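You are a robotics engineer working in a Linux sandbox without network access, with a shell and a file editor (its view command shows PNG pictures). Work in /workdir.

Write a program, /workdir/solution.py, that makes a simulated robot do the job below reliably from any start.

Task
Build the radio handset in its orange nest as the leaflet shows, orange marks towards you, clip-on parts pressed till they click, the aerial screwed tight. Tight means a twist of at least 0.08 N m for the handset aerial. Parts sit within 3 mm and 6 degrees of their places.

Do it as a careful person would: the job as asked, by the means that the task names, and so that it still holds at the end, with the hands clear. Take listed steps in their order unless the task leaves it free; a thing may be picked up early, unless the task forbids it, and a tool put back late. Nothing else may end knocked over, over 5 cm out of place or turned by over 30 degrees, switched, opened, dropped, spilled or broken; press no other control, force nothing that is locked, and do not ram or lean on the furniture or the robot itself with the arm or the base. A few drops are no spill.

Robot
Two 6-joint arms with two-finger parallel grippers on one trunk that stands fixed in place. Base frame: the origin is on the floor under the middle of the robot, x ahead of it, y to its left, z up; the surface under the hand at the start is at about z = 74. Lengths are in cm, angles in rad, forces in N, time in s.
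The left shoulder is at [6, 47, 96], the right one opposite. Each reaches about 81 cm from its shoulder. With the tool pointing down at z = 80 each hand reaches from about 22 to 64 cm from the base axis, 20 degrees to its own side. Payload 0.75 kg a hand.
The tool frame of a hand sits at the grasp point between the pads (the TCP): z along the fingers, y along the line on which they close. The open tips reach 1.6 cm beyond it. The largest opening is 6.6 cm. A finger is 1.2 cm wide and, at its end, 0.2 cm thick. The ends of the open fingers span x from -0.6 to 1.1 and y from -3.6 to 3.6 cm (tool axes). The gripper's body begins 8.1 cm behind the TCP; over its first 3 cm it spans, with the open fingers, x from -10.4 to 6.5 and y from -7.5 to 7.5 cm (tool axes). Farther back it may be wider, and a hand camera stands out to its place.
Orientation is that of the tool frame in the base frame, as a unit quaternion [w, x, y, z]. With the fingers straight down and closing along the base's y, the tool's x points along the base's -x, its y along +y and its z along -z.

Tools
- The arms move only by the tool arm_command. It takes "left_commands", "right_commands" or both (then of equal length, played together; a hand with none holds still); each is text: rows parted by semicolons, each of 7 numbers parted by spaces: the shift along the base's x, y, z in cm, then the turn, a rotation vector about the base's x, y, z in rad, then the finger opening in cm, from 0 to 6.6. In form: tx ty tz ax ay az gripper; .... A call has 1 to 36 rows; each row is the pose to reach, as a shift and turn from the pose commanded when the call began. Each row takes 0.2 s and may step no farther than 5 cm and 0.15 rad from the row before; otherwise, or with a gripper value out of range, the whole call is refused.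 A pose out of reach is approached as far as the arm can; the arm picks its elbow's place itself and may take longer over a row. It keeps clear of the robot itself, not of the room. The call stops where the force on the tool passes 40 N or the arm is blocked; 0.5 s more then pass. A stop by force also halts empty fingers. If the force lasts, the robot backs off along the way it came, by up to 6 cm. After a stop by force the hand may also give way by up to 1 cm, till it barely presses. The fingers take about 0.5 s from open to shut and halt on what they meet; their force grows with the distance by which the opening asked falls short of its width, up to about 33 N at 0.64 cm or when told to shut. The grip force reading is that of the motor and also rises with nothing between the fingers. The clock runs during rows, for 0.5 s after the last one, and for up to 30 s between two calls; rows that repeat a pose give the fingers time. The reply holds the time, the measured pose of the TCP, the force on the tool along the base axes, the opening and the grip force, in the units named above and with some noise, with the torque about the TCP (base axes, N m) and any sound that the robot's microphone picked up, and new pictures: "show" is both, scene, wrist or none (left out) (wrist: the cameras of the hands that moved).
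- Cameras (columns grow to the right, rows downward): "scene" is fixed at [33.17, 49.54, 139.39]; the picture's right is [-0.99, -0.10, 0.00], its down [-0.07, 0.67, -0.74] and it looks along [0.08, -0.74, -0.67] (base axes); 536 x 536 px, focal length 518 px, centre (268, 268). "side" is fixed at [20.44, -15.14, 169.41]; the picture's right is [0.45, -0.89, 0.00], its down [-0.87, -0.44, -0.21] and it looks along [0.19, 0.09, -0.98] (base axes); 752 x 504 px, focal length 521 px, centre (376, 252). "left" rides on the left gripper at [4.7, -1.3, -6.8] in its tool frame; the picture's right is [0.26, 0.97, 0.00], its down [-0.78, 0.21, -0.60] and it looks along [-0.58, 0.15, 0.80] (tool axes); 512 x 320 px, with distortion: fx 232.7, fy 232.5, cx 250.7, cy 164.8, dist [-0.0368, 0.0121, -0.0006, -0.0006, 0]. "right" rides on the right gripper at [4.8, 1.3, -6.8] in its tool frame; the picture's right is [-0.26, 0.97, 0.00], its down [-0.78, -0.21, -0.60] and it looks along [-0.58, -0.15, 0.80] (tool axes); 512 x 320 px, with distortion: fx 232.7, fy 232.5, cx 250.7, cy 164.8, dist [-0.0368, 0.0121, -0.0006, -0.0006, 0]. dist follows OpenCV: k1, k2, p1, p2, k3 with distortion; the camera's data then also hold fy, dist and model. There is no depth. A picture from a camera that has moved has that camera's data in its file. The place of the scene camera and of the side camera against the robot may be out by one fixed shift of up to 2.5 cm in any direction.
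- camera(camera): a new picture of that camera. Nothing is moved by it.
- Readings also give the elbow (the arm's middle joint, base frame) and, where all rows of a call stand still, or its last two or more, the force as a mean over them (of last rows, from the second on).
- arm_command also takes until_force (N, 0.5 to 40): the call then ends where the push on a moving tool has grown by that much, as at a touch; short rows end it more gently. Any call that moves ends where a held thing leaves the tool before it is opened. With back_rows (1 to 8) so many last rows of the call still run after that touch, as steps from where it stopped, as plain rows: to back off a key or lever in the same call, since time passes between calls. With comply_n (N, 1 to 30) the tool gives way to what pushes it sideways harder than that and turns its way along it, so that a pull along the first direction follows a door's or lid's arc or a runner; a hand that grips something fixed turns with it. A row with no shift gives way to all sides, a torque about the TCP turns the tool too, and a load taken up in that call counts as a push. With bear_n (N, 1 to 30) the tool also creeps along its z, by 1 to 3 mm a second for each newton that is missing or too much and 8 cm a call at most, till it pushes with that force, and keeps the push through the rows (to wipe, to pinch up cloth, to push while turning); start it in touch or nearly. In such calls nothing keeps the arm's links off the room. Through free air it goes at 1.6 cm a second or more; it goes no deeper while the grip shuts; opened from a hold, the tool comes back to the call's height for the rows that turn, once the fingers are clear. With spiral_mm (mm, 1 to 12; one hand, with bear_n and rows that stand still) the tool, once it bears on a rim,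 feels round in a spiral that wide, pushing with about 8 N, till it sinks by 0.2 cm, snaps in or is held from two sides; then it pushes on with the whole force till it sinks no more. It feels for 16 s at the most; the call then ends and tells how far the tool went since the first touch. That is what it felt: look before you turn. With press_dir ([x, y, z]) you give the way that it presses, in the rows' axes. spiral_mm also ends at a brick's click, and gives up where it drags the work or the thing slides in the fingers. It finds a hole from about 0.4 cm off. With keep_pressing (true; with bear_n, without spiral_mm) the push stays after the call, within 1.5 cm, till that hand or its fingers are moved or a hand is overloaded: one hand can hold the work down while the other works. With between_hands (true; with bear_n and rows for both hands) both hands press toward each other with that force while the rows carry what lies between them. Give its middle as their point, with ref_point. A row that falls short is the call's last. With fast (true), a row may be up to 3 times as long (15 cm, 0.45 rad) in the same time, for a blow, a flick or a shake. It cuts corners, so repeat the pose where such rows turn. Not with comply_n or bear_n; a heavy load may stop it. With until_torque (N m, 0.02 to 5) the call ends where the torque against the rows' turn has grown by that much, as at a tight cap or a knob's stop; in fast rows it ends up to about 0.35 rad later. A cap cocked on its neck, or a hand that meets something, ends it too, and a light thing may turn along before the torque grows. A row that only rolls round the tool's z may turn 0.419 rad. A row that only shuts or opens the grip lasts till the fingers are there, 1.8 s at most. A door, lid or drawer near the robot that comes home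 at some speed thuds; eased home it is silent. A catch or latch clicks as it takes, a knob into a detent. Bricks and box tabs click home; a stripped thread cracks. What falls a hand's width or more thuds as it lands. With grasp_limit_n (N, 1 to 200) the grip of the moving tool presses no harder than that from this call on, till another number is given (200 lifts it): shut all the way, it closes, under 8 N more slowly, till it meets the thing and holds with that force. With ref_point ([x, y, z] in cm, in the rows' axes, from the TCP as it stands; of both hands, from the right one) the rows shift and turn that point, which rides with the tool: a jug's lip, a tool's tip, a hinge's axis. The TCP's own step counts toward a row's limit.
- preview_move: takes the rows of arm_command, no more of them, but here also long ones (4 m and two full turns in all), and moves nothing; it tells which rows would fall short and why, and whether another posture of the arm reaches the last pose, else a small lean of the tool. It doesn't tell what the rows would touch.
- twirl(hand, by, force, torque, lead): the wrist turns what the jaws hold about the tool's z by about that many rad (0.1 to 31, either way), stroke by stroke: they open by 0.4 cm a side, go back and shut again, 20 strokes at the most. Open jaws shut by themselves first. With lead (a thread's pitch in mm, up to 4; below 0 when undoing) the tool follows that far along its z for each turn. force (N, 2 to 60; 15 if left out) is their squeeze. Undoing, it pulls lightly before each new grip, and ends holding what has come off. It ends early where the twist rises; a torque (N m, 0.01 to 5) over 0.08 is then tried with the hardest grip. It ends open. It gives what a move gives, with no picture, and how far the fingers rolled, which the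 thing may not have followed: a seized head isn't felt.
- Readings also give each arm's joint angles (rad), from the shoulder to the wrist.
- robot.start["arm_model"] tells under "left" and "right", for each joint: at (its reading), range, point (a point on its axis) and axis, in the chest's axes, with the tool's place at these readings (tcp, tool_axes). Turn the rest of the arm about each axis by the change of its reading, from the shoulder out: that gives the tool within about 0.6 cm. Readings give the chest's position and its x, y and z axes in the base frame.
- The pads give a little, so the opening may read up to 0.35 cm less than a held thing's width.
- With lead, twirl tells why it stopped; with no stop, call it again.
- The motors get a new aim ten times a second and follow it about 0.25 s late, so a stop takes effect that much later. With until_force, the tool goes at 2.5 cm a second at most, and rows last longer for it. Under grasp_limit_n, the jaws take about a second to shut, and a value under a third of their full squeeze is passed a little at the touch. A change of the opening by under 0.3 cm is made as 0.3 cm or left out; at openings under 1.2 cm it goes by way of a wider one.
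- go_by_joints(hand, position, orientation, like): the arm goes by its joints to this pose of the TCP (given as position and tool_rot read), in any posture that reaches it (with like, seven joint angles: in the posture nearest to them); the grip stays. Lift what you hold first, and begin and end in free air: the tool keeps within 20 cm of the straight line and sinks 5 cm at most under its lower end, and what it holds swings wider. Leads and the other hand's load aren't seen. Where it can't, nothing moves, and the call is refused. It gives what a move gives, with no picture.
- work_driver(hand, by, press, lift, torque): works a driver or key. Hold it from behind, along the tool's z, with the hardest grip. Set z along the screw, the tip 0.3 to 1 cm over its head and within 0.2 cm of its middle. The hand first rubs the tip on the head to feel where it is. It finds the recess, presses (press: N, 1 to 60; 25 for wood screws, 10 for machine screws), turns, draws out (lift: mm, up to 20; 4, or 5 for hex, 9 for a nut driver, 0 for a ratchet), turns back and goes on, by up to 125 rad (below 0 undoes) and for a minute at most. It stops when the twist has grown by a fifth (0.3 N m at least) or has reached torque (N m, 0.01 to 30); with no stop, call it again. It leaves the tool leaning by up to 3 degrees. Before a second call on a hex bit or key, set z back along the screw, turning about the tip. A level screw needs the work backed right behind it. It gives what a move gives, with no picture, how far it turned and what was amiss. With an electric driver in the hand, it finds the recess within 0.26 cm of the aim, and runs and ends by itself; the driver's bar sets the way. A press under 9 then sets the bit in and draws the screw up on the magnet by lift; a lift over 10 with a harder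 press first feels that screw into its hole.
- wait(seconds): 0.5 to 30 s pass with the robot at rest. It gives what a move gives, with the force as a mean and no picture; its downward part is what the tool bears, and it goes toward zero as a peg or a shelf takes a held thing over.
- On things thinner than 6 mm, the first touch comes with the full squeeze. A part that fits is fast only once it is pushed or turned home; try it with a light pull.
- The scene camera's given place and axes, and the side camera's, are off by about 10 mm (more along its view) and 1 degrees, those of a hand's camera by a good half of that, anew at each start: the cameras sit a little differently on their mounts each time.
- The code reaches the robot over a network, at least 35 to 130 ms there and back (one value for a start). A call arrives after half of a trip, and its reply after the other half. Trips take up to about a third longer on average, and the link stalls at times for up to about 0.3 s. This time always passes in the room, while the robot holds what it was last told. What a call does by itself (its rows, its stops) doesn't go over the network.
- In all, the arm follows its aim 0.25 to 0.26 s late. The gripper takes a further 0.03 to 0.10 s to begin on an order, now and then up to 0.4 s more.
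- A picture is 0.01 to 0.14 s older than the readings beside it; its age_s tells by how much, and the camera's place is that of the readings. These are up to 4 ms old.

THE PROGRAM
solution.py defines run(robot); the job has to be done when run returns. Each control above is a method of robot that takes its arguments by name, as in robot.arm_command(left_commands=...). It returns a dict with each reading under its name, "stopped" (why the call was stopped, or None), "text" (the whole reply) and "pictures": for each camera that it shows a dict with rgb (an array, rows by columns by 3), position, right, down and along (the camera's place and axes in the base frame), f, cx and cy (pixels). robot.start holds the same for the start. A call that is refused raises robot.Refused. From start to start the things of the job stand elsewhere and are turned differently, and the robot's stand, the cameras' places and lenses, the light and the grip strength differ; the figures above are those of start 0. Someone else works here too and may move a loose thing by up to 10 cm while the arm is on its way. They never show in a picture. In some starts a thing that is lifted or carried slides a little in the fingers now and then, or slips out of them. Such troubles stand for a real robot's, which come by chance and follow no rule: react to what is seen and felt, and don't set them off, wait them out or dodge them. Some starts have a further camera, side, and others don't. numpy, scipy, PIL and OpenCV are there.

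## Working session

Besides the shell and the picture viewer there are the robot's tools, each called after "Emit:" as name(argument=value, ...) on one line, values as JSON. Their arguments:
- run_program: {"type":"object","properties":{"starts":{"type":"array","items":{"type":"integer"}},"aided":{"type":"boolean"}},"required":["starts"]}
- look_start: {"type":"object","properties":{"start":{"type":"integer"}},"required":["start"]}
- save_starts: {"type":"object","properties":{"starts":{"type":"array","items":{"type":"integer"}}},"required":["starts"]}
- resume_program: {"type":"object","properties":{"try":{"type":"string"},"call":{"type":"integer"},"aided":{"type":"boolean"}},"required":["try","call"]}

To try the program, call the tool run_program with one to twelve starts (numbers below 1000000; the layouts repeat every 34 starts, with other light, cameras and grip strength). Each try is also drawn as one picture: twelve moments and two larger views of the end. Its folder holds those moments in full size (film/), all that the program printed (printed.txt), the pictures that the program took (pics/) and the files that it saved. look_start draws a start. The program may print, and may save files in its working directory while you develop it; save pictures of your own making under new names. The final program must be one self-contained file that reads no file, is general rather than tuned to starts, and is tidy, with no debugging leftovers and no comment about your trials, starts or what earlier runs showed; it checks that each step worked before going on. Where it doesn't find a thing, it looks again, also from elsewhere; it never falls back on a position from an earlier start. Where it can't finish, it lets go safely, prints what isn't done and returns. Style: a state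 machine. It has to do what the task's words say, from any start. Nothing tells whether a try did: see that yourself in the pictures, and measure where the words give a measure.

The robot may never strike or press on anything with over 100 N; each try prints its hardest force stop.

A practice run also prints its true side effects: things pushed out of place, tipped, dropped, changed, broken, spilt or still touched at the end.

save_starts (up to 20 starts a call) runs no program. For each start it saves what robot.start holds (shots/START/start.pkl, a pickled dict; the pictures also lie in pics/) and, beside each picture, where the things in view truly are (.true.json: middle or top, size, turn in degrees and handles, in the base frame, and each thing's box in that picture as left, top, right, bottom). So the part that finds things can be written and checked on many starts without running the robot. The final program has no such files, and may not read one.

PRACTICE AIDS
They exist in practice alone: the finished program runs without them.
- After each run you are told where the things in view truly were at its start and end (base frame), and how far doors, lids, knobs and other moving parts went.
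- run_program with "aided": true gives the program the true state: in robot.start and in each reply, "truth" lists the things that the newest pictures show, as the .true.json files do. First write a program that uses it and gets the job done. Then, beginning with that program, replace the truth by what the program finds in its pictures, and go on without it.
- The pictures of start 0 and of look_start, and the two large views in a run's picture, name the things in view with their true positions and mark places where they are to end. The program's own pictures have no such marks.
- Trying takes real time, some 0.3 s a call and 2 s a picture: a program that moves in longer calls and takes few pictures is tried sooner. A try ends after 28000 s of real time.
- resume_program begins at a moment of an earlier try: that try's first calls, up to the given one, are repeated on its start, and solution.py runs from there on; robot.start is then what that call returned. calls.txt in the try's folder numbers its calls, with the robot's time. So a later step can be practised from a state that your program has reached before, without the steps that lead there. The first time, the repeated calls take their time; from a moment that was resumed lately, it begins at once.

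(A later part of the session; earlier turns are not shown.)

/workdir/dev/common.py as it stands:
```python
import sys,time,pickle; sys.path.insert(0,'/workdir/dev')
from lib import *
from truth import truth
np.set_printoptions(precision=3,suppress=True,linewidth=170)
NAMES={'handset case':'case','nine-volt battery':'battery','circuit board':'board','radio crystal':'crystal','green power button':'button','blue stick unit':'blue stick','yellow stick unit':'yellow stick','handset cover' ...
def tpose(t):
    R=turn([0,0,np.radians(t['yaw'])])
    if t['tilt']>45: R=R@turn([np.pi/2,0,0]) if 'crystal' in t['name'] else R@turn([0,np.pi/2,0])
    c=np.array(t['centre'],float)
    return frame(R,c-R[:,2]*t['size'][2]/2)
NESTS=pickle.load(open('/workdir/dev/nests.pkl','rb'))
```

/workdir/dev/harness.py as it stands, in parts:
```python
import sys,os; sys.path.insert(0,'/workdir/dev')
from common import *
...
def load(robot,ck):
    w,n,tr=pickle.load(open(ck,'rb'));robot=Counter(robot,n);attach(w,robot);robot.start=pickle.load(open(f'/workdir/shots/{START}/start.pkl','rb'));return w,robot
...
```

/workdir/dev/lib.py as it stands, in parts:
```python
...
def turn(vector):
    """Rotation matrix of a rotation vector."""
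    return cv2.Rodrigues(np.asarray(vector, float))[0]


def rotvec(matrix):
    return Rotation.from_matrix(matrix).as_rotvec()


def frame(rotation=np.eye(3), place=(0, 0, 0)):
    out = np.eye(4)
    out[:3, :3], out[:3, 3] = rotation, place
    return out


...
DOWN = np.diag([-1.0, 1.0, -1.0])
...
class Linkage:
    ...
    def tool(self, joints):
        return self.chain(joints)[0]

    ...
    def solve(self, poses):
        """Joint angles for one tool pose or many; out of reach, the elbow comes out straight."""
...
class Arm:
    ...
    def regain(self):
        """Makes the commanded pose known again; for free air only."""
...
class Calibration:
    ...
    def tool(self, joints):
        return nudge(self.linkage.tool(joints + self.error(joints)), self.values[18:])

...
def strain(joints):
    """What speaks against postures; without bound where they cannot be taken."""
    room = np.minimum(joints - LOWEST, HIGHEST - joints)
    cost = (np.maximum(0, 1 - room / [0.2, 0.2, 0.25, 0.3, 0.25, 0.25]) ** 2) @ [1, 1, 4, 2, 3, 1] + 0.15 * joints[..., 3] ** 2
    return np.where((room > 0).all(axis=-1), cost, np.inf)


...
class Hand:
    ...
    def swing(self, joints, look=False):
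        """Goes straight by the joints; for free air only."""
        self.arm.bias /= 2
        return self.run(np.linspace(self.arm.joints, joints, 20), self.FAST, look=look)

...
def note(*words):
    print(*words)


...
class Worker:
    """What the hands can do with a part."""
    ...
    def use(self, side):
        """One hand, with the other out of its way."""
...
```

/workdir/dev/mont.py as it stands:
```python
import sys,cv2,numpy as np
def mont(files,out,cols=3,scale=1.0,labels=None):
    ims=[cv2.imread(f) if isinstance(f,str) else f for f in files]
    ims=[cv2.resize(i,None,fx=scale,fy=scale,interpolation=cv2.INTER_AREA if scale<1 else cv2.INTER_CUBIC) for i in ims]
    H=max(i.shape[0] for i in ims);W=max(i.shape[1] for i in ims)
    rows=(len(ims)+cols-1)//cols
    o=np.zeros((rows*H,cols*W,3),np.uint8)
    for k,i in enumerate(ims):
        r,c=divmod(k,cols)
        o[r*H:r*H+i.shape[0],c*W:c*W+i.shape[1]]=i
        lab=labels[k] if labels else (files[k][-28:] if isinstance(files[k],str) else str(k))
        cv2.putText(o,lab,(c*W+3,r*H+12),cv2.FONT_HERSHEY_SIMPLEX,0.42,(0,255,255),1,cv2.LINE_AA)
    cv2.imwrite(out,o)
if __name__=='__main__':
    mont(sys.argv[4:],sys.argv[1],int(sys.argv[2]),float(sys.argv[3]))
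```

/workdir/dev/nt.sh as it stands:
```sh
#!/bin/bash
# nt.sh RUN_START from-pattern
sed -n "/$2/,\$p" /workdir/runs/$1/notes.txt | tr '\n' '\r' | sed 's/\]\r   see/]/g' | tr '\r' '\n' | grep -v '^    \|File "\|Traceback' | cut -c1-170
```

Emit:
run_program(starts=[13,17,33,0], aided=true)

```text
start 13: the program ran to its end; ended at 234 s after 81 calls; force stops 0; side effects: none; picture: runs/030_start13/film.png
truly, at the start (base frame, cm): handset case middle [27.0, 13.2, 74.8], turned -82.0 degrees; nine-volt battery middle [38.4, -31.9, 74.8], turned 44.0 degrees; circuit board middle [40.7, 15.8, 74.8], turned 177.0 degrees; radio crystal middle [49.8, -27.6, 74.4], turned 80.0 degrees; green power button middle [25.1, -1.0, 74.6], turned 159.0 degrees; blue stick unit middle [54.9, -18.0, 75.3], turned 4.0 degrees; yellow stick unit middle [32.8, -12.0, 75.3], turned 107.0 degrees; handset cover middle [34.1, -22.6, 76.0], turned -164.0 degrees; handset aerial middle [49.8, -22.9, 78.5], turned -53.0 degrees; red lamp lens middle [30.2, 0.4, 74.7], turned 38.0 degrees; blue thumb cap middle [23.8, -21.2, 74.7], turned 166.0 degrees; yellow thumb cap middle [31.3, -30.4, 74.7], turned -65.0 degrees; new white gear middle [35.2, 30.5, 75.1], turned -90.0 degrees; handset leaflet middle [72.6, -3.8, 87.3], turned -100.0 degrees; green gear middle [42.2, 40.9, 76.2], turned -90.0 degrees; orange gear middle [42.2, 44.2, 75.9], turned -90.0 degrees
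truly, at the end (base frame, cm): handset case middle [41.7, -8.1, 75.4], turned -90.0 degrees; nine-volt battery middle [41.7, -8.0, 75.8], turned -90.0 degrees; circuit board middle [41.7, -8.1, 76.6], turned -90.0 degrees; green power button middle [25.1, -1.0, 74.6], turned 159.0 degrees; blue stick unit middle [54.9, -18.0, 75.3], turned 4.0 degrees; yellow stick unit middle [32.8, -12.0, 75.3], turned 107.0 degrees; handset cover middle [34.1, -22.6, 76.0], turned -164.0 degrees; handset aerial middle [49.8, -22.9, 78.5], turned -53.0 degrees; red lamp lens middle [30.2, 0.4, 74.7], turned 38.0 degrees; blue thumb cap middle [23.8, -21.2, 74.7], turned 166.0 degrees; yellow thumb cap middle [31.3, -30.4, 74.7], turned -65.0 degrees; red thumb nut middle [42.2, 47.0, 80.3], turned -90.0 degrees; clear bridge middle [42.2, 47.0, 79.1], turned -90.0 degrees; blue gear middle [42.2, 47.0, 76.8], turned -90.0 degrees; green gear middle [42.2, 40.9, 76.2], turned -90.0 degrees; orange gear middle [42.2, 44.2, 75.9], turned -90.0 degrees

start 17: the program ran to its end; ended at 99 s after 29 calls; force stops 0; side effects: none; picture: runs/030_start17/film.png
truly, at the start (base frame, cm): handset case middle [29.5, -14.7, 74.8], turned 10.0 degrees; nine-volt battery middle [37.8, -22.8, 74.8], turned -174.0 degrees; circuit board middle [47.8, 7.5, 74.8], turned -11.0 degrees; radio crystal middle [26.9, 5.8, 74.4], turned 77.0 degrees; green power button middle [30.9, 19.7, 74.6], turned -132.0 degrees; blue stick unit middle [36.7, -30.1, 75.3], turned 63.0 degrees; yellow stick unit middle [46.9, -25.6, 75.3], turned -157.0 degrees; handset cover middle [52.8, -6.2, 76.0], turned -98.0 degrees; handset aerial middle [54.0, -19.8, 78.5], turned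 -68.0 degrees; red lamp lens middle [36.3, 11.2, 74.7], turned 121.0 degrees; blue thumb cap middle [30.2, -30.7, 74.7], turned -118.0 degrees; yellow thumb cap middle [26.5, -22.9, 74.7], turned -150.0 degrees; new white gear middle [35.2, 30.5, 75.1], turned -90.0 degrees; handset leaflet middle [70.6, -0.2, 87.3], turned -91.0 degrees; green gear middle [42.2, 40.9, 76.2], turned -90.0 degrees
truly, at the end (base frame, cm): handset case middle [41.7, -8.0, 75.4], turned -90.0 degrees; nine-volt battery middle [37.8, -22.7, 74.8], turned -176.0 degrees; circuit board middle [47.8, 7.5, 74.8], turned -11.0 degrees; radio crystal middle [26.9, 5.8, 74.4], turned 77.0 degrees; green power button middle [30.9, 19.7, 74.6], turned -132.0 degrees; blue stick unit middle [36.7, -30.1, 75.3], turned 63.0 degrees; yellow stick unit middle [46.9, -25.6, 75.3], turned -157.0 degrees; handset cover middle [52.8, -6.2, 76.0], turned -98.0 degrees; handset aerial middle [54.0, -19.8, 78.5], turned -68.0 degrees; red lamp lens middle [36.3, 11.2, 74.7], turned 121.0 degrees; blue thumb cap middle [30.2, -30.7, 74.7], turned -118.0 degrees; yellow thumb cap middle [26.5, -22.9, 74.7], turned -150.0 degrees; red thumb nut middle [42.2, 47.0, 80.3], turned -90.0 degrees; clear bridge middle [42.2, 47.0, 79.1], turned -90.0 degrees; blue gear middle [42.2, 47.0, 76.8], turned -90.0 degrees; green gear middle [42.2, 40.9, 76.2], turned -90.0 degrees

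start 33: the program ran to its end; ended at 226 s after 79 calls; force stops 0; side effects: none; picture: runs/030_start33/film.png
truly, at the start (base frame, cm): handset case middle [31.4, -9.6, 74.8], turned -80.0 degrees; nine-volt battery middle [35.2, -25.3, 74.8], turned -5.0 degrees; circuit board middle [55.3, 12.0, 74.8], turned 120.0 degrees; radio crystal middle [51.1, -25.0, 74.4], turned 136.0 degrees; green power button middle [33.7, 1.2, 74.6], turned 16.0 degrees; blue stick unit middle [28.0, 6.2, 75.3], turned -11.0 degrees; yellow stick unit middle [58.4, -26.6, 75.3], turned 117.0 degrees; handset cover middle [50.4, -11.9, 76.0], turned -96.0 degrees; handset aerial middle [57.8, -11.6, 78.5], turned -105.0 degrees; red lamp lens middle [31.2, 12.5, 74.7], turned -173.0 degrees; blue thumb cap middle [39.7, 6.6, 74.7], turned 90.0 degrees; yellow thumb cap middle [27.5, -20.9, 74.7], turned -58.0 degrees; new white gear middle [35.2, 30.5, 75.1], turned -90.0 degrees
truly, at the end (base frame, cm): handset case middle [41.7, -7.9, 75.4], turned -90.0 degrees; nine-volt battery middle [41.6, -8.2, 75.8], turned -90.0 degrees; circuit board middle [41.7, -7.9, 76.6], turned -90.0 degrees; radio crystal middle [54.1, -20.6, 74.4], turned 140.0 degrees; green power button middle [33.7, 1.2, 74.6], turned 16.0 degrees; blue stick unit middle [28.0, 6.2, 75.3], turned -11.0 degrees; yellow stick unit middle [58.4, -26.6, 75.3], turned 117.0 degrees; handset cover middle [50.4, -11.9, 76.0], turned -96.0 degrees; handset aerial middle [57.8, -11.6, 78.5], turned -105.0 degrees; red lamp lens middle [31.2, 12.5, 74.7], turned -173.0 degrees; blue thumb cap middle [39.7, 6.6, 74.7], turned 90.0 degrees; yellow thumb cap middle [27.5, -20.9,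 74.7], turned -58.0 degrees; handset leaflet middle [72.9, -11.5, 87.3], turned -87.0 degrees; red thumb nut middle [42.2, 47.0, 80.3], turned -90.0 degrees; clear bridge middle [42.2, 47.0, 79.1], turned -90.0 degrees; blue gear middle [42.2, 47.0, 76.8], turned -90.0 degrees

start 0: the program ran to its end; ended at 69 s after 18 calls; force stops 0; side effects: none; picture: runs/030_start0/film.png
truly, at the start (base frame, cm): handset case middle [30.7, 0.3, 74.8], turned 110.0 degrees; nine-volt battery middle [33.4, -27.4, 74.8], turned -62.0 degrees; circuit board middle [47.2, 9.4, 74.8], turned -2.0 degrees; radio crystal middle [36.9, -21.5, 74.4], turned -35.0 degrees; green power button middle [49.6, -1.3, 74.6], turned 178.0 degrees; blue stick unit middle [40.7, -6.4, 75.3], turned 171.0 degrees; yellow stick unit middle [32.5, -19.4, 75.3], turned 66.0 degrees; handset cover middle [48.4, -31.8, 76.0], turned -82.0 degrees; handset aerial middle [55.6, -26.6, 78.5], turned -104.0 degrees; red lamp lens middle [32.8, -9.7, 74.7], turned 89.0 degrees; blue thumb cap middle [40.2, -26.5, 74.7], turned 28.0 degrees; yellow thumb cap middle [39.3, -16.6, 74.7], turned -17.0 degrees; new white gear middle [40.2, 25.5, 75.1], turned -90.0 degrees; green gear middle [47.2, 35.9, 76.2], turned -90.0 degrees
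truly, at the end (base frame, cm): handset case middle [30.8, 0.3, 74.8], turned 114.0 degrees; nine-volt battery middle [33.4, -27.4, 74.8], turned -62.0 degrees; circuit board middle [47.2, 9.4, 74.8], turned -2.0 degrees; radio crystal middle [36.9, -21.5, 74.4], turned -35.0 degrees; green power button middle [49.6, -1.3, 74.6], turned 178.0 degrees; blue stick unit middle [40.7, -6.4, 75.3], turned 171.0 degrees; yellow stick unit middle [32.5, -19.4, 75.3], turned 66.0 degrees; handset cover middle [48.4, -31.8, 76.0], turned -82.0 degrees; handset aerial middle [55.6, -26.6, 78.5], turned -104.0 degrees; red lamp lens middle [32.8, -9.7, 74.7], turned 89.0 degrees; blue thumb cap middle [40.2, -26.5, 74.7], turned 28.0 degrees; yellow thumb cap middle [39.3, -16.6, 74.7], turned -17.0 degrees; red thumb nut middle [47.2, 42.0, 80.3], turned -90.0 degrees; clear bridge middle [47.2, 42.0, 79.1], turned -90.0 degrees; new white gear middle [40.2, 25.5, 75.1], turned -90.0 degrees; blue gear middle [47.2, 42.0, 76.8], turned -90.0 degrees
```

```bash
cd /workdir; dev/nt.sh 030_start0 "==== case"; echo; dev/nt.sh 030_start17 "==== battery"; echo;  dev/nt.sh 030_start13 "==== crystal"; echo; dev/nt.sh 030_start33 "==== crystal"
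```

```text
==== case t 51.5
plan [('right', 0, 0, 0.6, array([0. , 0. , 0.4]))]
   [v006] case:0.78 nest:0.83 yellow stick:0.81 yellow cap:0.96 lens:0.99 cover:0.92 battery:0.48 | [ 0.    0.    0.01  0.04 -0.02  0.01]
   miss [-0.02  0.08 -0.12]
   width 5.69 of 5.8 miss [ 0.08  0.14 -0.11] 32.7
   [v007] case:0.72 nest:0.87 yellow cap:0.98 yellow stick:0.85 lens:0.99 | [ 0.01  0.    0.    0.07  0.   -0.01]
   width 5.69
CHECKPOINT case_held call 17 t 65.7
   vantage [-4.  -0.1  2. ]
   STOP stopped in row 5 (right hand): the held thing left the tool; the commanded pose is now the measured one
lib.Setback: the right arm was stopped: stopped in row 5 (right hand): the held thing left the tool; the commanded pose is now the measured one


==== battery t 85.1
plan [('right', 0, 0, 0.5, array([0. , 0. , 0.7]))]
   [v011] yellow stick:0.81 blue stick:0.80 battery:0.82 aerial:0.85 nest:0.68 case:0.65 | [ 0.    0.    0.    0.13 -0.32  0.09]
   miss [-0.1  -0.08 -0.04]
   width 2.5 of 2.6 miss [-0.05 -0.02 -0.06] 32.6
   STOP stopped in row 3 (right hand): the held thing left the tool; the commanded pose is now the measured one
lib.Setback: the right arm was stopped: stopped in row 3 (right hand): the held thing left the tool; the commanded pose is now the measured one


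==== crystal t 161.8
plan [('right', 22, 22, 3.1, array([ 0.1, -0.2,  0.7])), ('right', '', 45, 7.8, array([ 0. , -0.1,  0.8]))]
   [v020] cover:0.87 aerial:0.90 crystal:0.49 | [-0.   -0.    0.   -0.15  0.03 -0.04]
   miss [ 0.1  -0.04  0.05]
   width 1.28 of 1.4 miss [ 0.08 -0.03  0.02] 30.7
   [v021] cover:0.84 aerial:0.76 crystal:0.71 | [ 0.    0.    0.   -0.16 -0.02  0.01]
   width 1.28
   [v022] nest:0.67 case:0.82 board:0.60 crystal:0.60 | [ 0.    0.   -0.    0.   -0.03  0.01]
   miss [-0.02 -0.03 -0.2 ]
   [v023] board:0.77 nest:0.70 case:0.51 lens:0.99 crystal:0.48 | [-0.   -0.   -0.   -0.11 -0.   -0.15]
plan [('right', -45, 45, 7.8, array([ 0. , -0.1,  0.8]))]
   [v024] nest:0.86 board:0.73 case:0.73 yellow stick:0.70 lens:0.89 blue stick:0.92 crystal:0.85 battery:0.84 | [0.   0.01 0.   0.12 0.04 0.28]
   miss [-0.01 -0.06  0.09]
   width 1.17 of 1.3 miss [ 0.05 -0.01  0.07] 31.3
   [v025] case:0.70 nest:0.87 board:0.75 lens:0.80 blue stick:0.91 crystal:0.79 battery:0.69 | [-0.02 -0.    0.    0.   -0.17 -0.06]
   width 1.17
CHECKPOINT crystal_held call 73 t 214.2
   vantage [0.  0.  0.2]
   [v026] nest:0.95 board:0.65 cover:0.95 crystal:0.56 | [-0.01 -0.    0.    0.   -0.09 -0.03]
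   peck [0. 0.] [ 0.   -0.07  0.5 ] [-0.17 -0.11  0.22] [ 0.4 -0.2  8. ] [] 1.17
   press 16 [-0.18 -0.12  0.12] [ 1.8  1.5 13. ] ['snap']
   [v027] nest:0.88 case:0.92 board:0.53 aerial:0.97 crystal:0.64 | [ 0.    0.    0.    0.02 -0.01 -0.01]
   seated off [ 0.    0.    0.    0.02 -0.01 -0.01]
   truth ([42.8, -8.1, 77.7], 90.0, 0)
CHECKPOINT crystal call 80 t 230.4
==== button t 230.4
   STOP stopped in row 9 (right hand): the arm was blocked (arm near the robot's body); the commanded pose is now the measured one
lib.Setback: the right arm was stopped: stopped in row 9 (right hand): the arm was blocked (arm near the robot's body); the commanded pose is now the measured one


==== crystal t 210.9
plan [('right', 7, 7, 1.2, array([0. , 0. , 0.7])), ('right', '', 45, 7.3, array([ 0. , -0.1,  0.8]))]
   [v026] nest:0.75 yellow stick:0.96 cover:0.71 crystal:0.02 | [0. 0. 0. 0. 0. 0.]
lib.Setback: the crystal is not where it was
```

View /workdir/runs/030_start13/film.png

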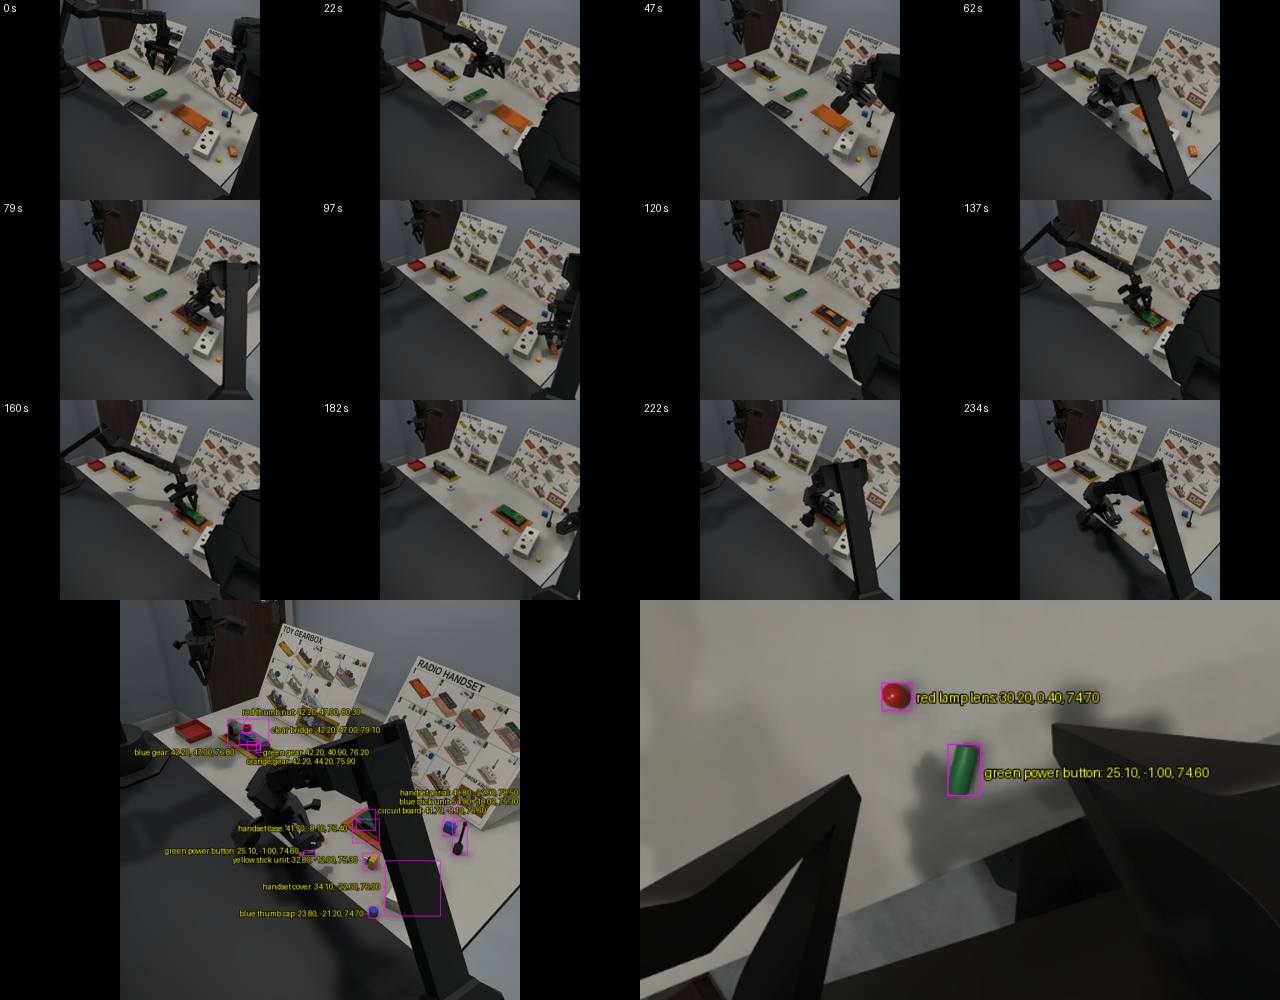

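```bash
cd /workdir; tail -8 runs/030_start13/replies.txt | cut -c1-300; ls runs/030_start13 runs/030_start13/film; cat dev/replay.py; cat dev/show.py
```

```text
# 80 arm_command {'show': 'wrist'} ['stopped', 'text', 't', 'truth', 'pictures'] 
t: 230.4
right joints allow a turn about the tool's z of: [4.189, -1.92]
# 81 arm_command {'show': 'wrist'} ['stopped', 'text', 't', 'stops so far', 'stopped in row 9 (right hand)', 'truth', 'pictures'] 
t: 233.9
right joints allow a turn about the tool's z of: [0.524, -1.047]
stops so far: 1
stopped in row 9 (right hand): the arm was blocked (arm near the robot's body); the commanded pose is now the measured one
runs/030_start13:
calls.txt
ck_battery.pkl
ck_battery_held.pkl
ck_board.pkl
ck_board_held.pkl
ck_case.pkl
ck_case_held.pkl
ck_crystal.pkl
ck_crystal_held.pkl
ck_survey.pkl
film
film.png
move_battery.pkl
move_board.pkl
move_case.pkl
move_crystal.pkl
notes.txt
pics
printed.txt
replies.txt
solution.py
v001.pkl
v002.pkl
v003.pkl
v004.pkl
v005.pkl
v006.pkl
v007.pkl
v008.pkl
v009.pkl
v010.pkl
v011.pkl
v012.pkl
v013.pkl
v014.pkl
v015.pkl
v016.pkl
v017.pkl
v018.pkl
v019.pkl
v020.pkl
v021.pkl
v022.pkl
v023.pkl
v024.pkl
v025.pkl
v026.pkl
v027.pkl

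runs/030_start13/film:
00_0s.png
01_22s.png
02_47s.png
03_62s.png
04_79s.png
05_97s.png
06_120s.png
07_137s.png
08_160s.png
09_182s.png
10_222s.png
11_234s.png
from show import *
import copy
class FakeRobot:
    def __init__(s,start): s.start=pickle.load(open(f'/workdir/shots/{start}/start.pkl','rb'))
def ck(run,tag):
    w,n,tr=pickle.load(open(f'/workdir/runs/{run}/ck_{tag}.pkl','rb'));r=FakeRobot(int(run.split('start')[1]))
    for h in w.hands.values(): h.robot=h.arm.robot=r
    return w
def view_of(w,run,k):
    d=pickle.load(open(f'/workdir/runs/{run}/v{k:03d}.pkl','rb'));h=w.hands[d['side']];st=h.robot.start
    if 'joints' in d: q=d['joints']
    else:
        q0=np.delete(st[h.side+'_joint angles'],2);M=inverse(h.arm.linkage.tool(q0))@View(st['pictures'][h.side]).told
        q=h.arm.linkage.solve(View(d['pic']).told@inverse(M))
    h.arm.joints=q;h.arm.width=d['width'];return h.view({'pictures':{h.side:d['pic']}})
if __name__=='__main__':
  for run,tag,k in (('025_start13','cover',4),('023_start13','board',15)):
    w=ck(run,tag);sc=w.scene;v=view_of(w,run,k)
    if tag=='cover': c=sc.named['cover'];c.local=c.seat.copy()
    print(v.joints,v.hand.calibration.values.reshape(4,6))
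    for b in sc.others(v,None):
        P=v.sees(b);scr=sc.screens(v,b,P);n=len(visible_edges(v,b.shape,P,scr).index)
        if n<16 or apply(P,b.shape.centre)[2]<3: continue
        C=w.belief.spread(v,b);out=[]
        for f in (1,3):
            m,me=sc.judge(v,b,P,C*f*f,scr);g=gap(P,m.pose);out+=[round(float(me),2),round(float(m.share),2),g.round(2),round(float(np.sqrt(g@np.linalg.solve(C,g))),1)]
        print(b.name,n,'doubt %.1f'%pixel_doubt(v,b.shape,P,C),*out)
from common import *
import viz
from mont import mont
def loadv(run,k):
    d=pickle.load(open(f'/workdir/runs/{run}/v{k:03d}.pkl','rb'));v=View(d['pic']);block_fingers(v,d['mount'],d['width']);return d,v
SH={'nest':nest_shape(),**{p.name:p.shape for p in kit()}}
def draw(d,v,s=2,key='post',crop=None):
    it=[(SH[n],P,[(SH[m],Q) for m,Q in d[key].items() if m!=n and apply(Q,SH[m].hull)[:,2].min()>.5]) for n,P in d[key].items() if d['merits'].get(n) is not None]
    return viz.overlay(v,it,s,crop)
if __name__=='__main__':
    a=sys.argv[1:];raw='raw' in a;zoom='zoom' in a;ks=[int(x) for x in a[1:] if x.isdigit()];ims=[]
    for k in ks:
        d,v=loadv(a[0],k);s=3 if zoom else 1.5 if len(ks)<=4 else 1
        crop=(150,50,360,230) if zoom else None
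        im=viz.overlay(v,[],s,crop) if raw else draw(d,v,s,crop=crop);ims.append(im)
    mont(ims,'/workdir/tmp/a.png',2 if len(ks)<=4 else 3,labels=[str(k) for k in ks])
```

```bash
cd /workdir; cat > solution.py <<'E'
import sys; sys.path.insert(0,'/workdir/dev')
from harness import *
def rows_text(origin,poses,op=6.6):
    return ';'.join(' '.join(f'{n:.4f}' for n in (*(P-origin)[:3,3],*rotvec(P[:3,:3]@origin[:3,:3].T),op)) for P in poses)
def run(robot):
    w=Worker(robot)
    for h in w.hands.values(): h.arm.regain()
    h=w.use('right');a=h.arm;out=[]
    for yaw in (0,90,180,-90):
        P0=frame(turn(np.radians(yaw+ 0.01)*Z)@DOWN,(36,-8,96))
        q=a.linkage.solve(P0)
        if not np.isfinite(strain(q)): note('skip',yaw,q);continue
        h.swing(q);O=a.linkage.tool(a.aim)
        for y in (0,-22,15):
          for z in (76,82,90,100):
            poses=[frame(P0[:3,:3],(x,y,z)) for x in np.r_[36,np.arange(33,9,-1.)]]
            try: r=robot.preview_move(right_commands=rows_text(O,poses))
            except robot.Refused as e: note('refused',e);continue
            out.append((yaw,y,z,r));note(yaw,y,z,r['text'][:700].replace('\n',' | '))
    pickle.dump(out,open('probe.pkl','wb'))
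E
```

```text
(no output)
```

Emit:
run_program(starts=[13], aided=true)

```text
start 13: the program ran to its end; ended at 31 s after 56 calls; force stops 0; side effects: none; picture: runs/031_start13/film.png
truly, at the start (base frame, cm): handset case middle [27.0, 13.2, 74.8], turned -82.0 degrees; nine-volt battery middle [38.4, -31.9, 74.8], turned 44.0 degrees; circuit board middle [40.7, 15.8, 74.8], turned 177.0 degrees; radio crystal middle [49.8, -27.6, 74.4], turned 80.0 degrees; green power button middle [25.1, -1.0, 74.6], turned 159.0 degrees; blue stick unit middle [54.9, -18.0, 75.3], turned 4.0 degrees; yellow stick unit middle [32.8, -12.0, 75.3], turned 107.0 degrees; handset cover middle [34.1, -22.6, 76.0], turned -164.0 degrees; handset aerial middle [49.8, -22.9, 78.5], turned -53.0 degrees; red lamp lens middle [30.2, 0.4, 74.7], turned 38.0 degrees; blue thumb cap middle [23.8, -21.2, 74.7], turned 166.0 degrees; yellow thumb cap middle [31.3, -30.4, 74.7], turned -65.0 degrees; new white gear middle [35.2, 30.5, 75.1], turned -90.0 degrees; handset leaflet middle [72.6, -3.8, 87.3], turned -100.0 degrees; green gear middle [42.2, 40.9, 76.2], turned -90.0 degrees; orange gear middle [42.2, 44.2, 75.9], turned -90.0 degrees
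truly, at the end (base frame, cm): handset case middle [27.0, 13.2, 74.8], turned -82.0 degrees; nine-volt battery middle [38.4, -31.9, 74.8], turned 44.0 degrees; circuit board middle [40.7, 15.8, 74.8], turned 177.0 degrees; green power button middle [25.1, -1.0, 74.6], turned 159.0 degrees; blue stick unit middle [54.9, -18.0, 75.3], turned 4.0 degrees; yellow stick unit middle [32.8, -12.0, 75.3], turned 107.0 degrees; handset cover middle [34.1, -22.6, 76.0], turned -164.0 degrees; handset aerial middle [49.8, -22.9, 78.5], turned -53.0 degrees; red lamp lens middle [30.2, 0.4, 74.7], turned 38.0 degrees; blue thumb cap middle [23.8, -21.2, 74.7], turned 166.0 degrees; yellow thumb cap middle [31.3, -30.4, 74.7], turned -65.0 degrees; red thumb nut middle [42.2, 47.0, 80.3], turned -90.0 degrees; clear bridge middle [42.2, 47.0, 79.1], turned -90.0 degrees; blue gear middle [42.2, 47.0, 76.8], turned -90.0 degrees; green gear middle [42.2, 40.9, 76.2], turned -90.0 degrees; orange gear middle [42.2, 44.2, 75.9], turned -90.0 degrees
```

```bash
cd /workdir; head -2 runs/031_start13/notes.txt; python3 - <<'E'
import pickle
o=pickle.load(open('runs/031_start13/probe.pkl','rb'));print(o[0][3].keys())
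E
cut -c1-200 runs/031_start13/notes.txt | tail -n +3 | head -12
```

```text
0 0 76 right hand would fall short: row 12, 13, 14, 15, 16, 17, 18, 19, 20, 21, 22, 23, 24, 25 (row 12: the arm would meet the robot's body; short by 0.7 cm and 0.0 rad; no clear posture reaches the last pose from here)
0 0 82 right hand would fall short: row 16, 17, 18, 19, 20, 21, 22, 23, 24, 25 (row 16: the arm would meet the robot's body; short by 0.4 cm and 0.0 rad; no clear posture reaches the last pose from here)
dict_keys(['stopped', 'text', 'right hand would fall short', 'truth', 'pictures'])
0 0 90 every row is in reach
0 0 100 every row is in reach
0 -22 76 right hand would fall short: row 12, 13, 14, 15, 16, 17, 18, 19, 20, 21, 22, 23, 24, 25 (row 12: the arm would meet the robot's body; short by 0.8 cm and 0.0 rad; no clear posture reaches the
0 -22 82 right hand would fall short: row 17, 18, 19, 20, 21, 22, 23, 24, 25 (row 17: the arm would meet the robot's body; short by 1.2 cm and 0.0 rad; no clear posture reaches the last pose from here
0 -22 90 every row is in reach
0 -22 100 every row is in reach
0 15 76 right hand would fall short: row 1, 2, 3, 4, 5, 6, 7, 8, 9, 10, 11, 12, 13, 14, 15, 16, 17, 18, 19, 20, 21, 22, 23, 24, 25 (row 1: joint 2 at its end (1 is at the shoulder); short by 13.1 cm a
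0 15 82 right hand would fall short: row 1, 2, 3, 4, 5, 6, 7, 8, 9, 10, 11, 12, 13, 14, 15, 16, 17, 18, 19, 20, 21, 22, 23, 24, 25 (row 1: joint 2 at its end (1 is at the shoulder); short by 12.9 cm a
0 15 90 right hand would fall short: row 1, 2, 3, 4, 5, 6, 7, 8, 9, 10, 11, 12, 13, 14, 15, 16, 17, 18, 19, 20, 21, 22, 23, 24, 25 (row 1: the arm is stretched; short by 12.9 cm and 0.017 rad; no clea
0 15 100 right hand would fall short: row 1, 2, 3, 4, 5, 6, 7, 8, 9, 10, 11, 12, 13, 14, 15, 16, 17, 18, 19, 20, 21, 22, 23, 24, 25 (row 1: the arm is stretched; short by 14.1 cm and 0.017 rad; no cle
90 0 76 right hand would fall short: row 11, 12, 13, 14, 15, 16, 17, 18, 19, 20, 21, 22, 23, 24, 25 (row 11: the arm would meet the robot's body; short by 1.3 cm and 0.0 rad; no clear posture reaches 
90 0 82 right hand would fall short: row 13, 14, 15, 16, 17, 18, 19, 20, 21, 22, 23, 24, 25 (row 13: the arm would meet the robot's body; short by 0.7 cm and 0.0 rad; no clear posture reaches the last
```

```bash
cd /workdir; python3 - <<'E'
import pickle,re
o=pickle.load(open('runs/031_start13/probe.pkl','rb'))
for yaw,y,z,r in o:
    if y==15: continue
    t=r['text'];m=re.search(r'\(row (\d+): ([^;]*); short by ([\d.]+)',t)
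    print(yaw,y,z,(f"x={35-int(m[1])+float(m[3]):.1f} {m[2][:30]}") if m else 'ok', r['right hand would fall short'][-8:] if 0 else '')
E
grep skip runs/031_start13/notes.txt
```

```text
0 0 76 x=23.7 the arm would meet the robot's 
0 0 82 x=19.4 the arm would meet the robot's 
0 0 90 ok 
0 0 100 ok 
0 -22 76 x=23.8 the arm would meet the robot's 
0 -22 82 x=19.2 the arm would meet the robot's 
0 -22 90 ok 
0 -22 100 ok 
90 0 76 x=25.3 the arm would meet the robot's 
90 0 82 x=22.7 the arm would meet the robot's 
90 0 90 ok 
90 0 100 ok 
90 -22 76 x=25.3 the arm would meet the robot's 
90 -22 82 x=22.6 the arm would meet the robot's 
90 -22 90 ok 
90 -22 100 ok 
180 0 76 x=20.6 the arm would meet the robot's 
180 0 82 x=19.1 the arm would meet the robot's 
180 0 90 ok 
180 0 100 ok 
180 -22 76 x=20.5 the arm would meet the robot's 
180 -22 82 x=19.1 the arm would meet the robot's 
180 -22 90 ok 
180 -22 100 ok 
-90 0 76 x=25.3 the arm would meet the robot's 
-90 0 82 x=22.7 the arm would meet the robot's 
-90 0 90 ok 
-90 0 100 ok 
-90 -22 76 x=25.4 the arm would meet the robot's 
-90 -22 82 x=22.6 the arm would meet the robot's 
-90 -22 90 ok 
-90 -22 100 ok 
```

```bash
cd /workdir
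cat dev/s1.py dev/off.py dev/c4.py dev/viz.py dev/mont.py
```

```text
import sys; sys.path.insert(0,'/workdir/dev')
from common import *
POSES=[((42,8,101),(45,4),-90),((40,27,99),(44,27),-90),((34,16,99),(33,14),0),((54,16,99),(56,13),0),((28,12,100),(46,6),180)]
def run(robot):
    b=Belief();H={s:Hand(robot,s,b) for s in SIDES};log=[]
    for h in H.values(): h.arm.regain()
    H['right'].park()
    for s,h in H.items():
        k=SIDES[s]
        for e,t,az in POSES:
            T=h.aimed((e[0],k*e[1],e[2]),(t[0],k*t[1],74),np.radians(az)*k)
            h.swing(h.joints_for(T),look=True);r=h.arm.reply
            log.append(dict(side=s,joints=h.arm.joints,goal=h.joints_for(T),width=h.arm.width,pic=r['pictures'][s],truth=r.get('truth')))
        if s=='left': h.park()
    pickle.dump(dict(log=log,start={k:v for k,v in robot.start.items()}),open('log.pkl','wb'))
    print('t',r['t'])
if __name__=='__main__':
    class R: start=pickle.load(open('/workdir/shots/1/start.pkl','rb'))
    b=Belief()
    for s in SIDES:
        h=Hand(R,s,b);k=SIDES[s]
        for e,t,az in POSES:
            T=h.aimed((e[0],k*e[1],e[2]),(t[0],k*t[1],74),np.radians(az)*k);q=h.calibration.joints_for(T)
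            print(s,q,strain(q),T[:3,3],apply(T,np.vstack(gripper_points(6.6,6.6)))[:,2].min())
    a=np.random.randn(6)*1e-5;L=nudge(np.eye(4),np.random.randn(6));print(gap(L,nudge(np.eye(4),a)@L)/(carried(L)@a))
    c=h.calibration;c.values=np.random.randn(24)*c.SPREADS;P=c.tool(q)@L;d=np.random.randn(24)*1e-5;S=c.sensitivity(q,P);c.correct(d);print(gap(P,c.tool(q)@L)/(S@d),c.joints_for(c.tool(q))-q)
from common import *
import viz,glob
from mont import mont
class R: pass
def load(f):
    d=pickle.load(open(f,'rb'));R.start=d['start'];b=Belief();H={s:Hand(R,s,b) for s in SIDES};return d['log'],b,H
def view_of(l,H):
    h=H[l['side']];h.arm.joints=l['joints'];h.arm.width=l['width'];return h.view({'pictures':{h.side:l['pic']}})
from off import *
res=[];ims=[]
fs=sorted(glob.glob('../runs/014_*/log.pkl'));k=int(sys.argv[1])
for f in fs[k::2]:
    s=int(f.split('start')[1].split('/')[0]);log,b,H=load(f);sc=Scene(b);t=time.time();T={NAMES[n]:v for n,v in truth(s).items() if n in NAMES}
    for l in log:
        v=view_of(l,H);sc.track(v,sc.nest) if sc.nest.known else sc.find_nest(v)
    off=sc.nest.pose[:3,3]-[*NESTS[s][:2],74];tt={}
    for i,l in enumerate(log):
        v=view_of(l,H);sc.track(v,sc.nest)
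        for p in sc.parts:
            t1=time.time()
            for j,seed in enumerate(sc.seeds(v,p)):
                r=sc.scan(v,p,seed,p.rests);m,merit=r[0];P=v.pose@m.pose
                res.append(dict(resp=sc.responses[j],rank=j,score=sc.scores[0],s=s,i=i,name=p.name,merit=merit,share=m.share,count=m.count,err=apply(P,p.shape.centre)-off-T[p.name]['centre'],serr=seed-off-T[p.name]['centre'],P=P,TP=tpose(T[p.name]),cam=m.pose,second=[(e[1],v.pose@e[0].pose) for e in r[1:]]))
            tt[p.name]=tt.get(p.name,0)+time.time()-t1
    print(s,'%.0fs'%(time.time()-t),[int(x) for x in tt.values()],flush=True)
    pickle.dump(res,open(f'../tmp/c4_{k}.pkl','wb'))
import sys,pickle,json,glob; sys.path.insert(0,'/workdir/dev')
from lib import *
from mont import mont
np.set_printoptions(precision=3,suppress=True,linewidth=160)
def bgr(view,g=0.7): return (np.clip(view.rgb/1.15,0,1)**g*255).astype('u1')[...,::-1].copy()
def overlay(view,items,s=3,crop=None,g=0.7,pad=12):
    im=cv2.resize(bgr(view,g),None,fx=s,fy=s,interpolation=cv2.INTER_CUBIC)
    allp=[]
    for k,it in enumerate(items):
        shape,pose=it[:2];scr=it[2] if len(it)>2 else ()
        e=visible_edges(view,shape,pose,scr,most=1500)
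        if len(e.index)==0: continue
        off,cl=edge_offsets(view,e,1.5); allp.append(e.pixels)
        for p,o,c in zip(e.pixels,off,cl):
            col=(0,255,0) if c>.5 and abs(o)<.8 else (255,0,255)
            cv2.circle(im,tuple(int(x) for x in np.round(((p+.5)*s-.5)*16)),14 if s>=3 else 8,col,-1,cv2.LINE_AA,4)
    if crop is True and allp:
        P=np.vstack(allp);a=np.maximum(P.min(0)-pad,0);b=P.max(0)+pad;crop=(*a,*b)
    if crop not in (None,True):
        x0,y0,x1,y1=[int(c*s) for c in crop];im=im[y0:y1,x0:x1]
    return im
def loadpic(f):
    j=json.load(open(f[:-4]+'.json'));j['rgb']=cv2.imread(f)[...,::-1];return j
def ortho(view,pose,z,ext,S,g=0.7):
    u,v=np.meshgrid(np.arange(-ext[0],ext[0],1/S),np.arange(ext[1],-ext[1],-1/S))
    uv=view.project(apply(pose,np.stack([u,v,np.full_like(u,z)],-1))).astype('f4')
    im=cv2.remap(bgr(view,g),uv[...,0],uv[...,1],cv2.INTER_CUBIC)
    for x in range(-int(ext[0]),int(ext[0])+1):
        for y in range(-int(ext[1]),int(ext[1])+1):
            cv2.drawMarker(im,(int(round((x+ext[0])*S)),int(round((ext[1]-y)*S))),(255,255,0) if x and y else (0,0,255),cv2.MARKER_CROSS,5)
    return im
def crude_fingers(view):
    d=(cv2.GaussianBlur(view.rgb.max(2),(0,0),1)<0.33).astype('u1')
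    d=cv2.morphologyEx(d,cv2.MORPH_OPEN,np.ones((5,5),'u1'))
    m=np.zeros_like(d)
    return m
def bundle(builder,par,free,obs,iters=6,sig=None,verbose=True,reach=(3,2,1.5,1.5,1.5,1.5,1.5,1.5)):
    """obs: list of [view,pose,screens]; refines params and poses"""
    par={k:x+np.random.uniform(-3e-3,3e-3) for k,x in par.items()};p0=dict(par)
    for it in range(iters):
        sh=builder(par);tabs=[]
        for k in free:
            for eps in (1e-4,-1e-4):
                t=builder({**par,k:par[k]+eps}).table
                if t.shape==sh.table.shape: break
            tabs.append((t[:,:3]-sh.table[:,:3])/eps)
        n=len(free);H=np.zeros((n+6*len(obs),)*2);g=np.zeros(len(H));rs=[]
        for i,o in enumerate(obs):
            e=visible_edges(o[0],sh,o[1],o[2] if len(o)>2 else (),most=2000)
            if len(e.index)<8: continue
            off,cl=edge_offsets(o[0],e,reach[min(it,7)]);J=edge_jacobian(o[0],e,o[1])
            A=np.c_[np.array([(t[e.index]*J[:,3:]).sum(1) for t in tabs]).T,J]
            w=cl*e.weights/(1+(off/(0.5*reach[min(it,7)]))**2)**2/0.25
            ix=np.r_[np.arange(n),n+6*i+np.arange(6)]
            H[np.ix_(ix,ix)]+=A.T@(A*w[:,None]);g[ix]+=A.T@(w*off);rs.append(np.sqrt((w*off**2).sum()/w.sum()))
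            if len(o)>3:
                F=o[4];H[np.ix_(ix[n:],ix[n:])]+=F;g[ix[n:]]+=F@gap(o[1],o[3])
        for j,k in enumerate(free): H[j,j]+=1/0.3**2;g[j]+=(p0[k]-par[k])/0.3**2
        H+=np.eye(len(H))*1e-2
        d=np.linalg.solve(H,g);C=np.linalg.inv(H)
        for j,k in enumerate(free): par[k]+=d[j]
        for i,o in enumerate(obs): o[1]=nudge(o[1],d[n+6*i:n+6*i+6])
    if verbose: print(' '.join('%s=%.3f(%.3f)'%(k,par[k],np.sqrt(C[j,j])) for j,k in enumerate(free)),'rms',np.mean(rs).round(3))
    return par
import sys,cv2,numpy as np
def mont(files,out,cols=3,scale=1.0,labels=None):
    ims=[cv2.imread(f) if isinstance(f,str) else f for f in files]
    ims=[cv2.resize(i,None,fx=scale,fy=scale,interpolation=cv2.INTER_AREA if scale<1 else cv2.INTER_CUBIC) for i in ims]
    H=max(i.shape[0] for i in ims);W=max(i.shape[1] for i in ims)
    rows=(len(ims)+cols-1)//cols
    o=np.zeros((rows*H,cols*W,3),np.uint8)
    for k,i in enumerate(ims):
        r,c=divmod(k,cols)
        o[r*H:r*H+i.shape[0],c*W:c*W+i.shape[1]]=i
        lab=labels[k] if labels else (files[k][-28:] if isinstance(files[k],str) else str(k))
        cv2.putText(o,lab,(c*W+3,r*H+12),cv2.FONT_HERSHEY_SIMPLEX,0.42,(0,255,255),1,cv2.LINE_AA)
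    cv2.imwrite(out,o)
if __name__=='__main__':
    mont(sys.argv[4:],sys.argv[1],int(sys.argv[2]),float(sys.argv[3]))
```

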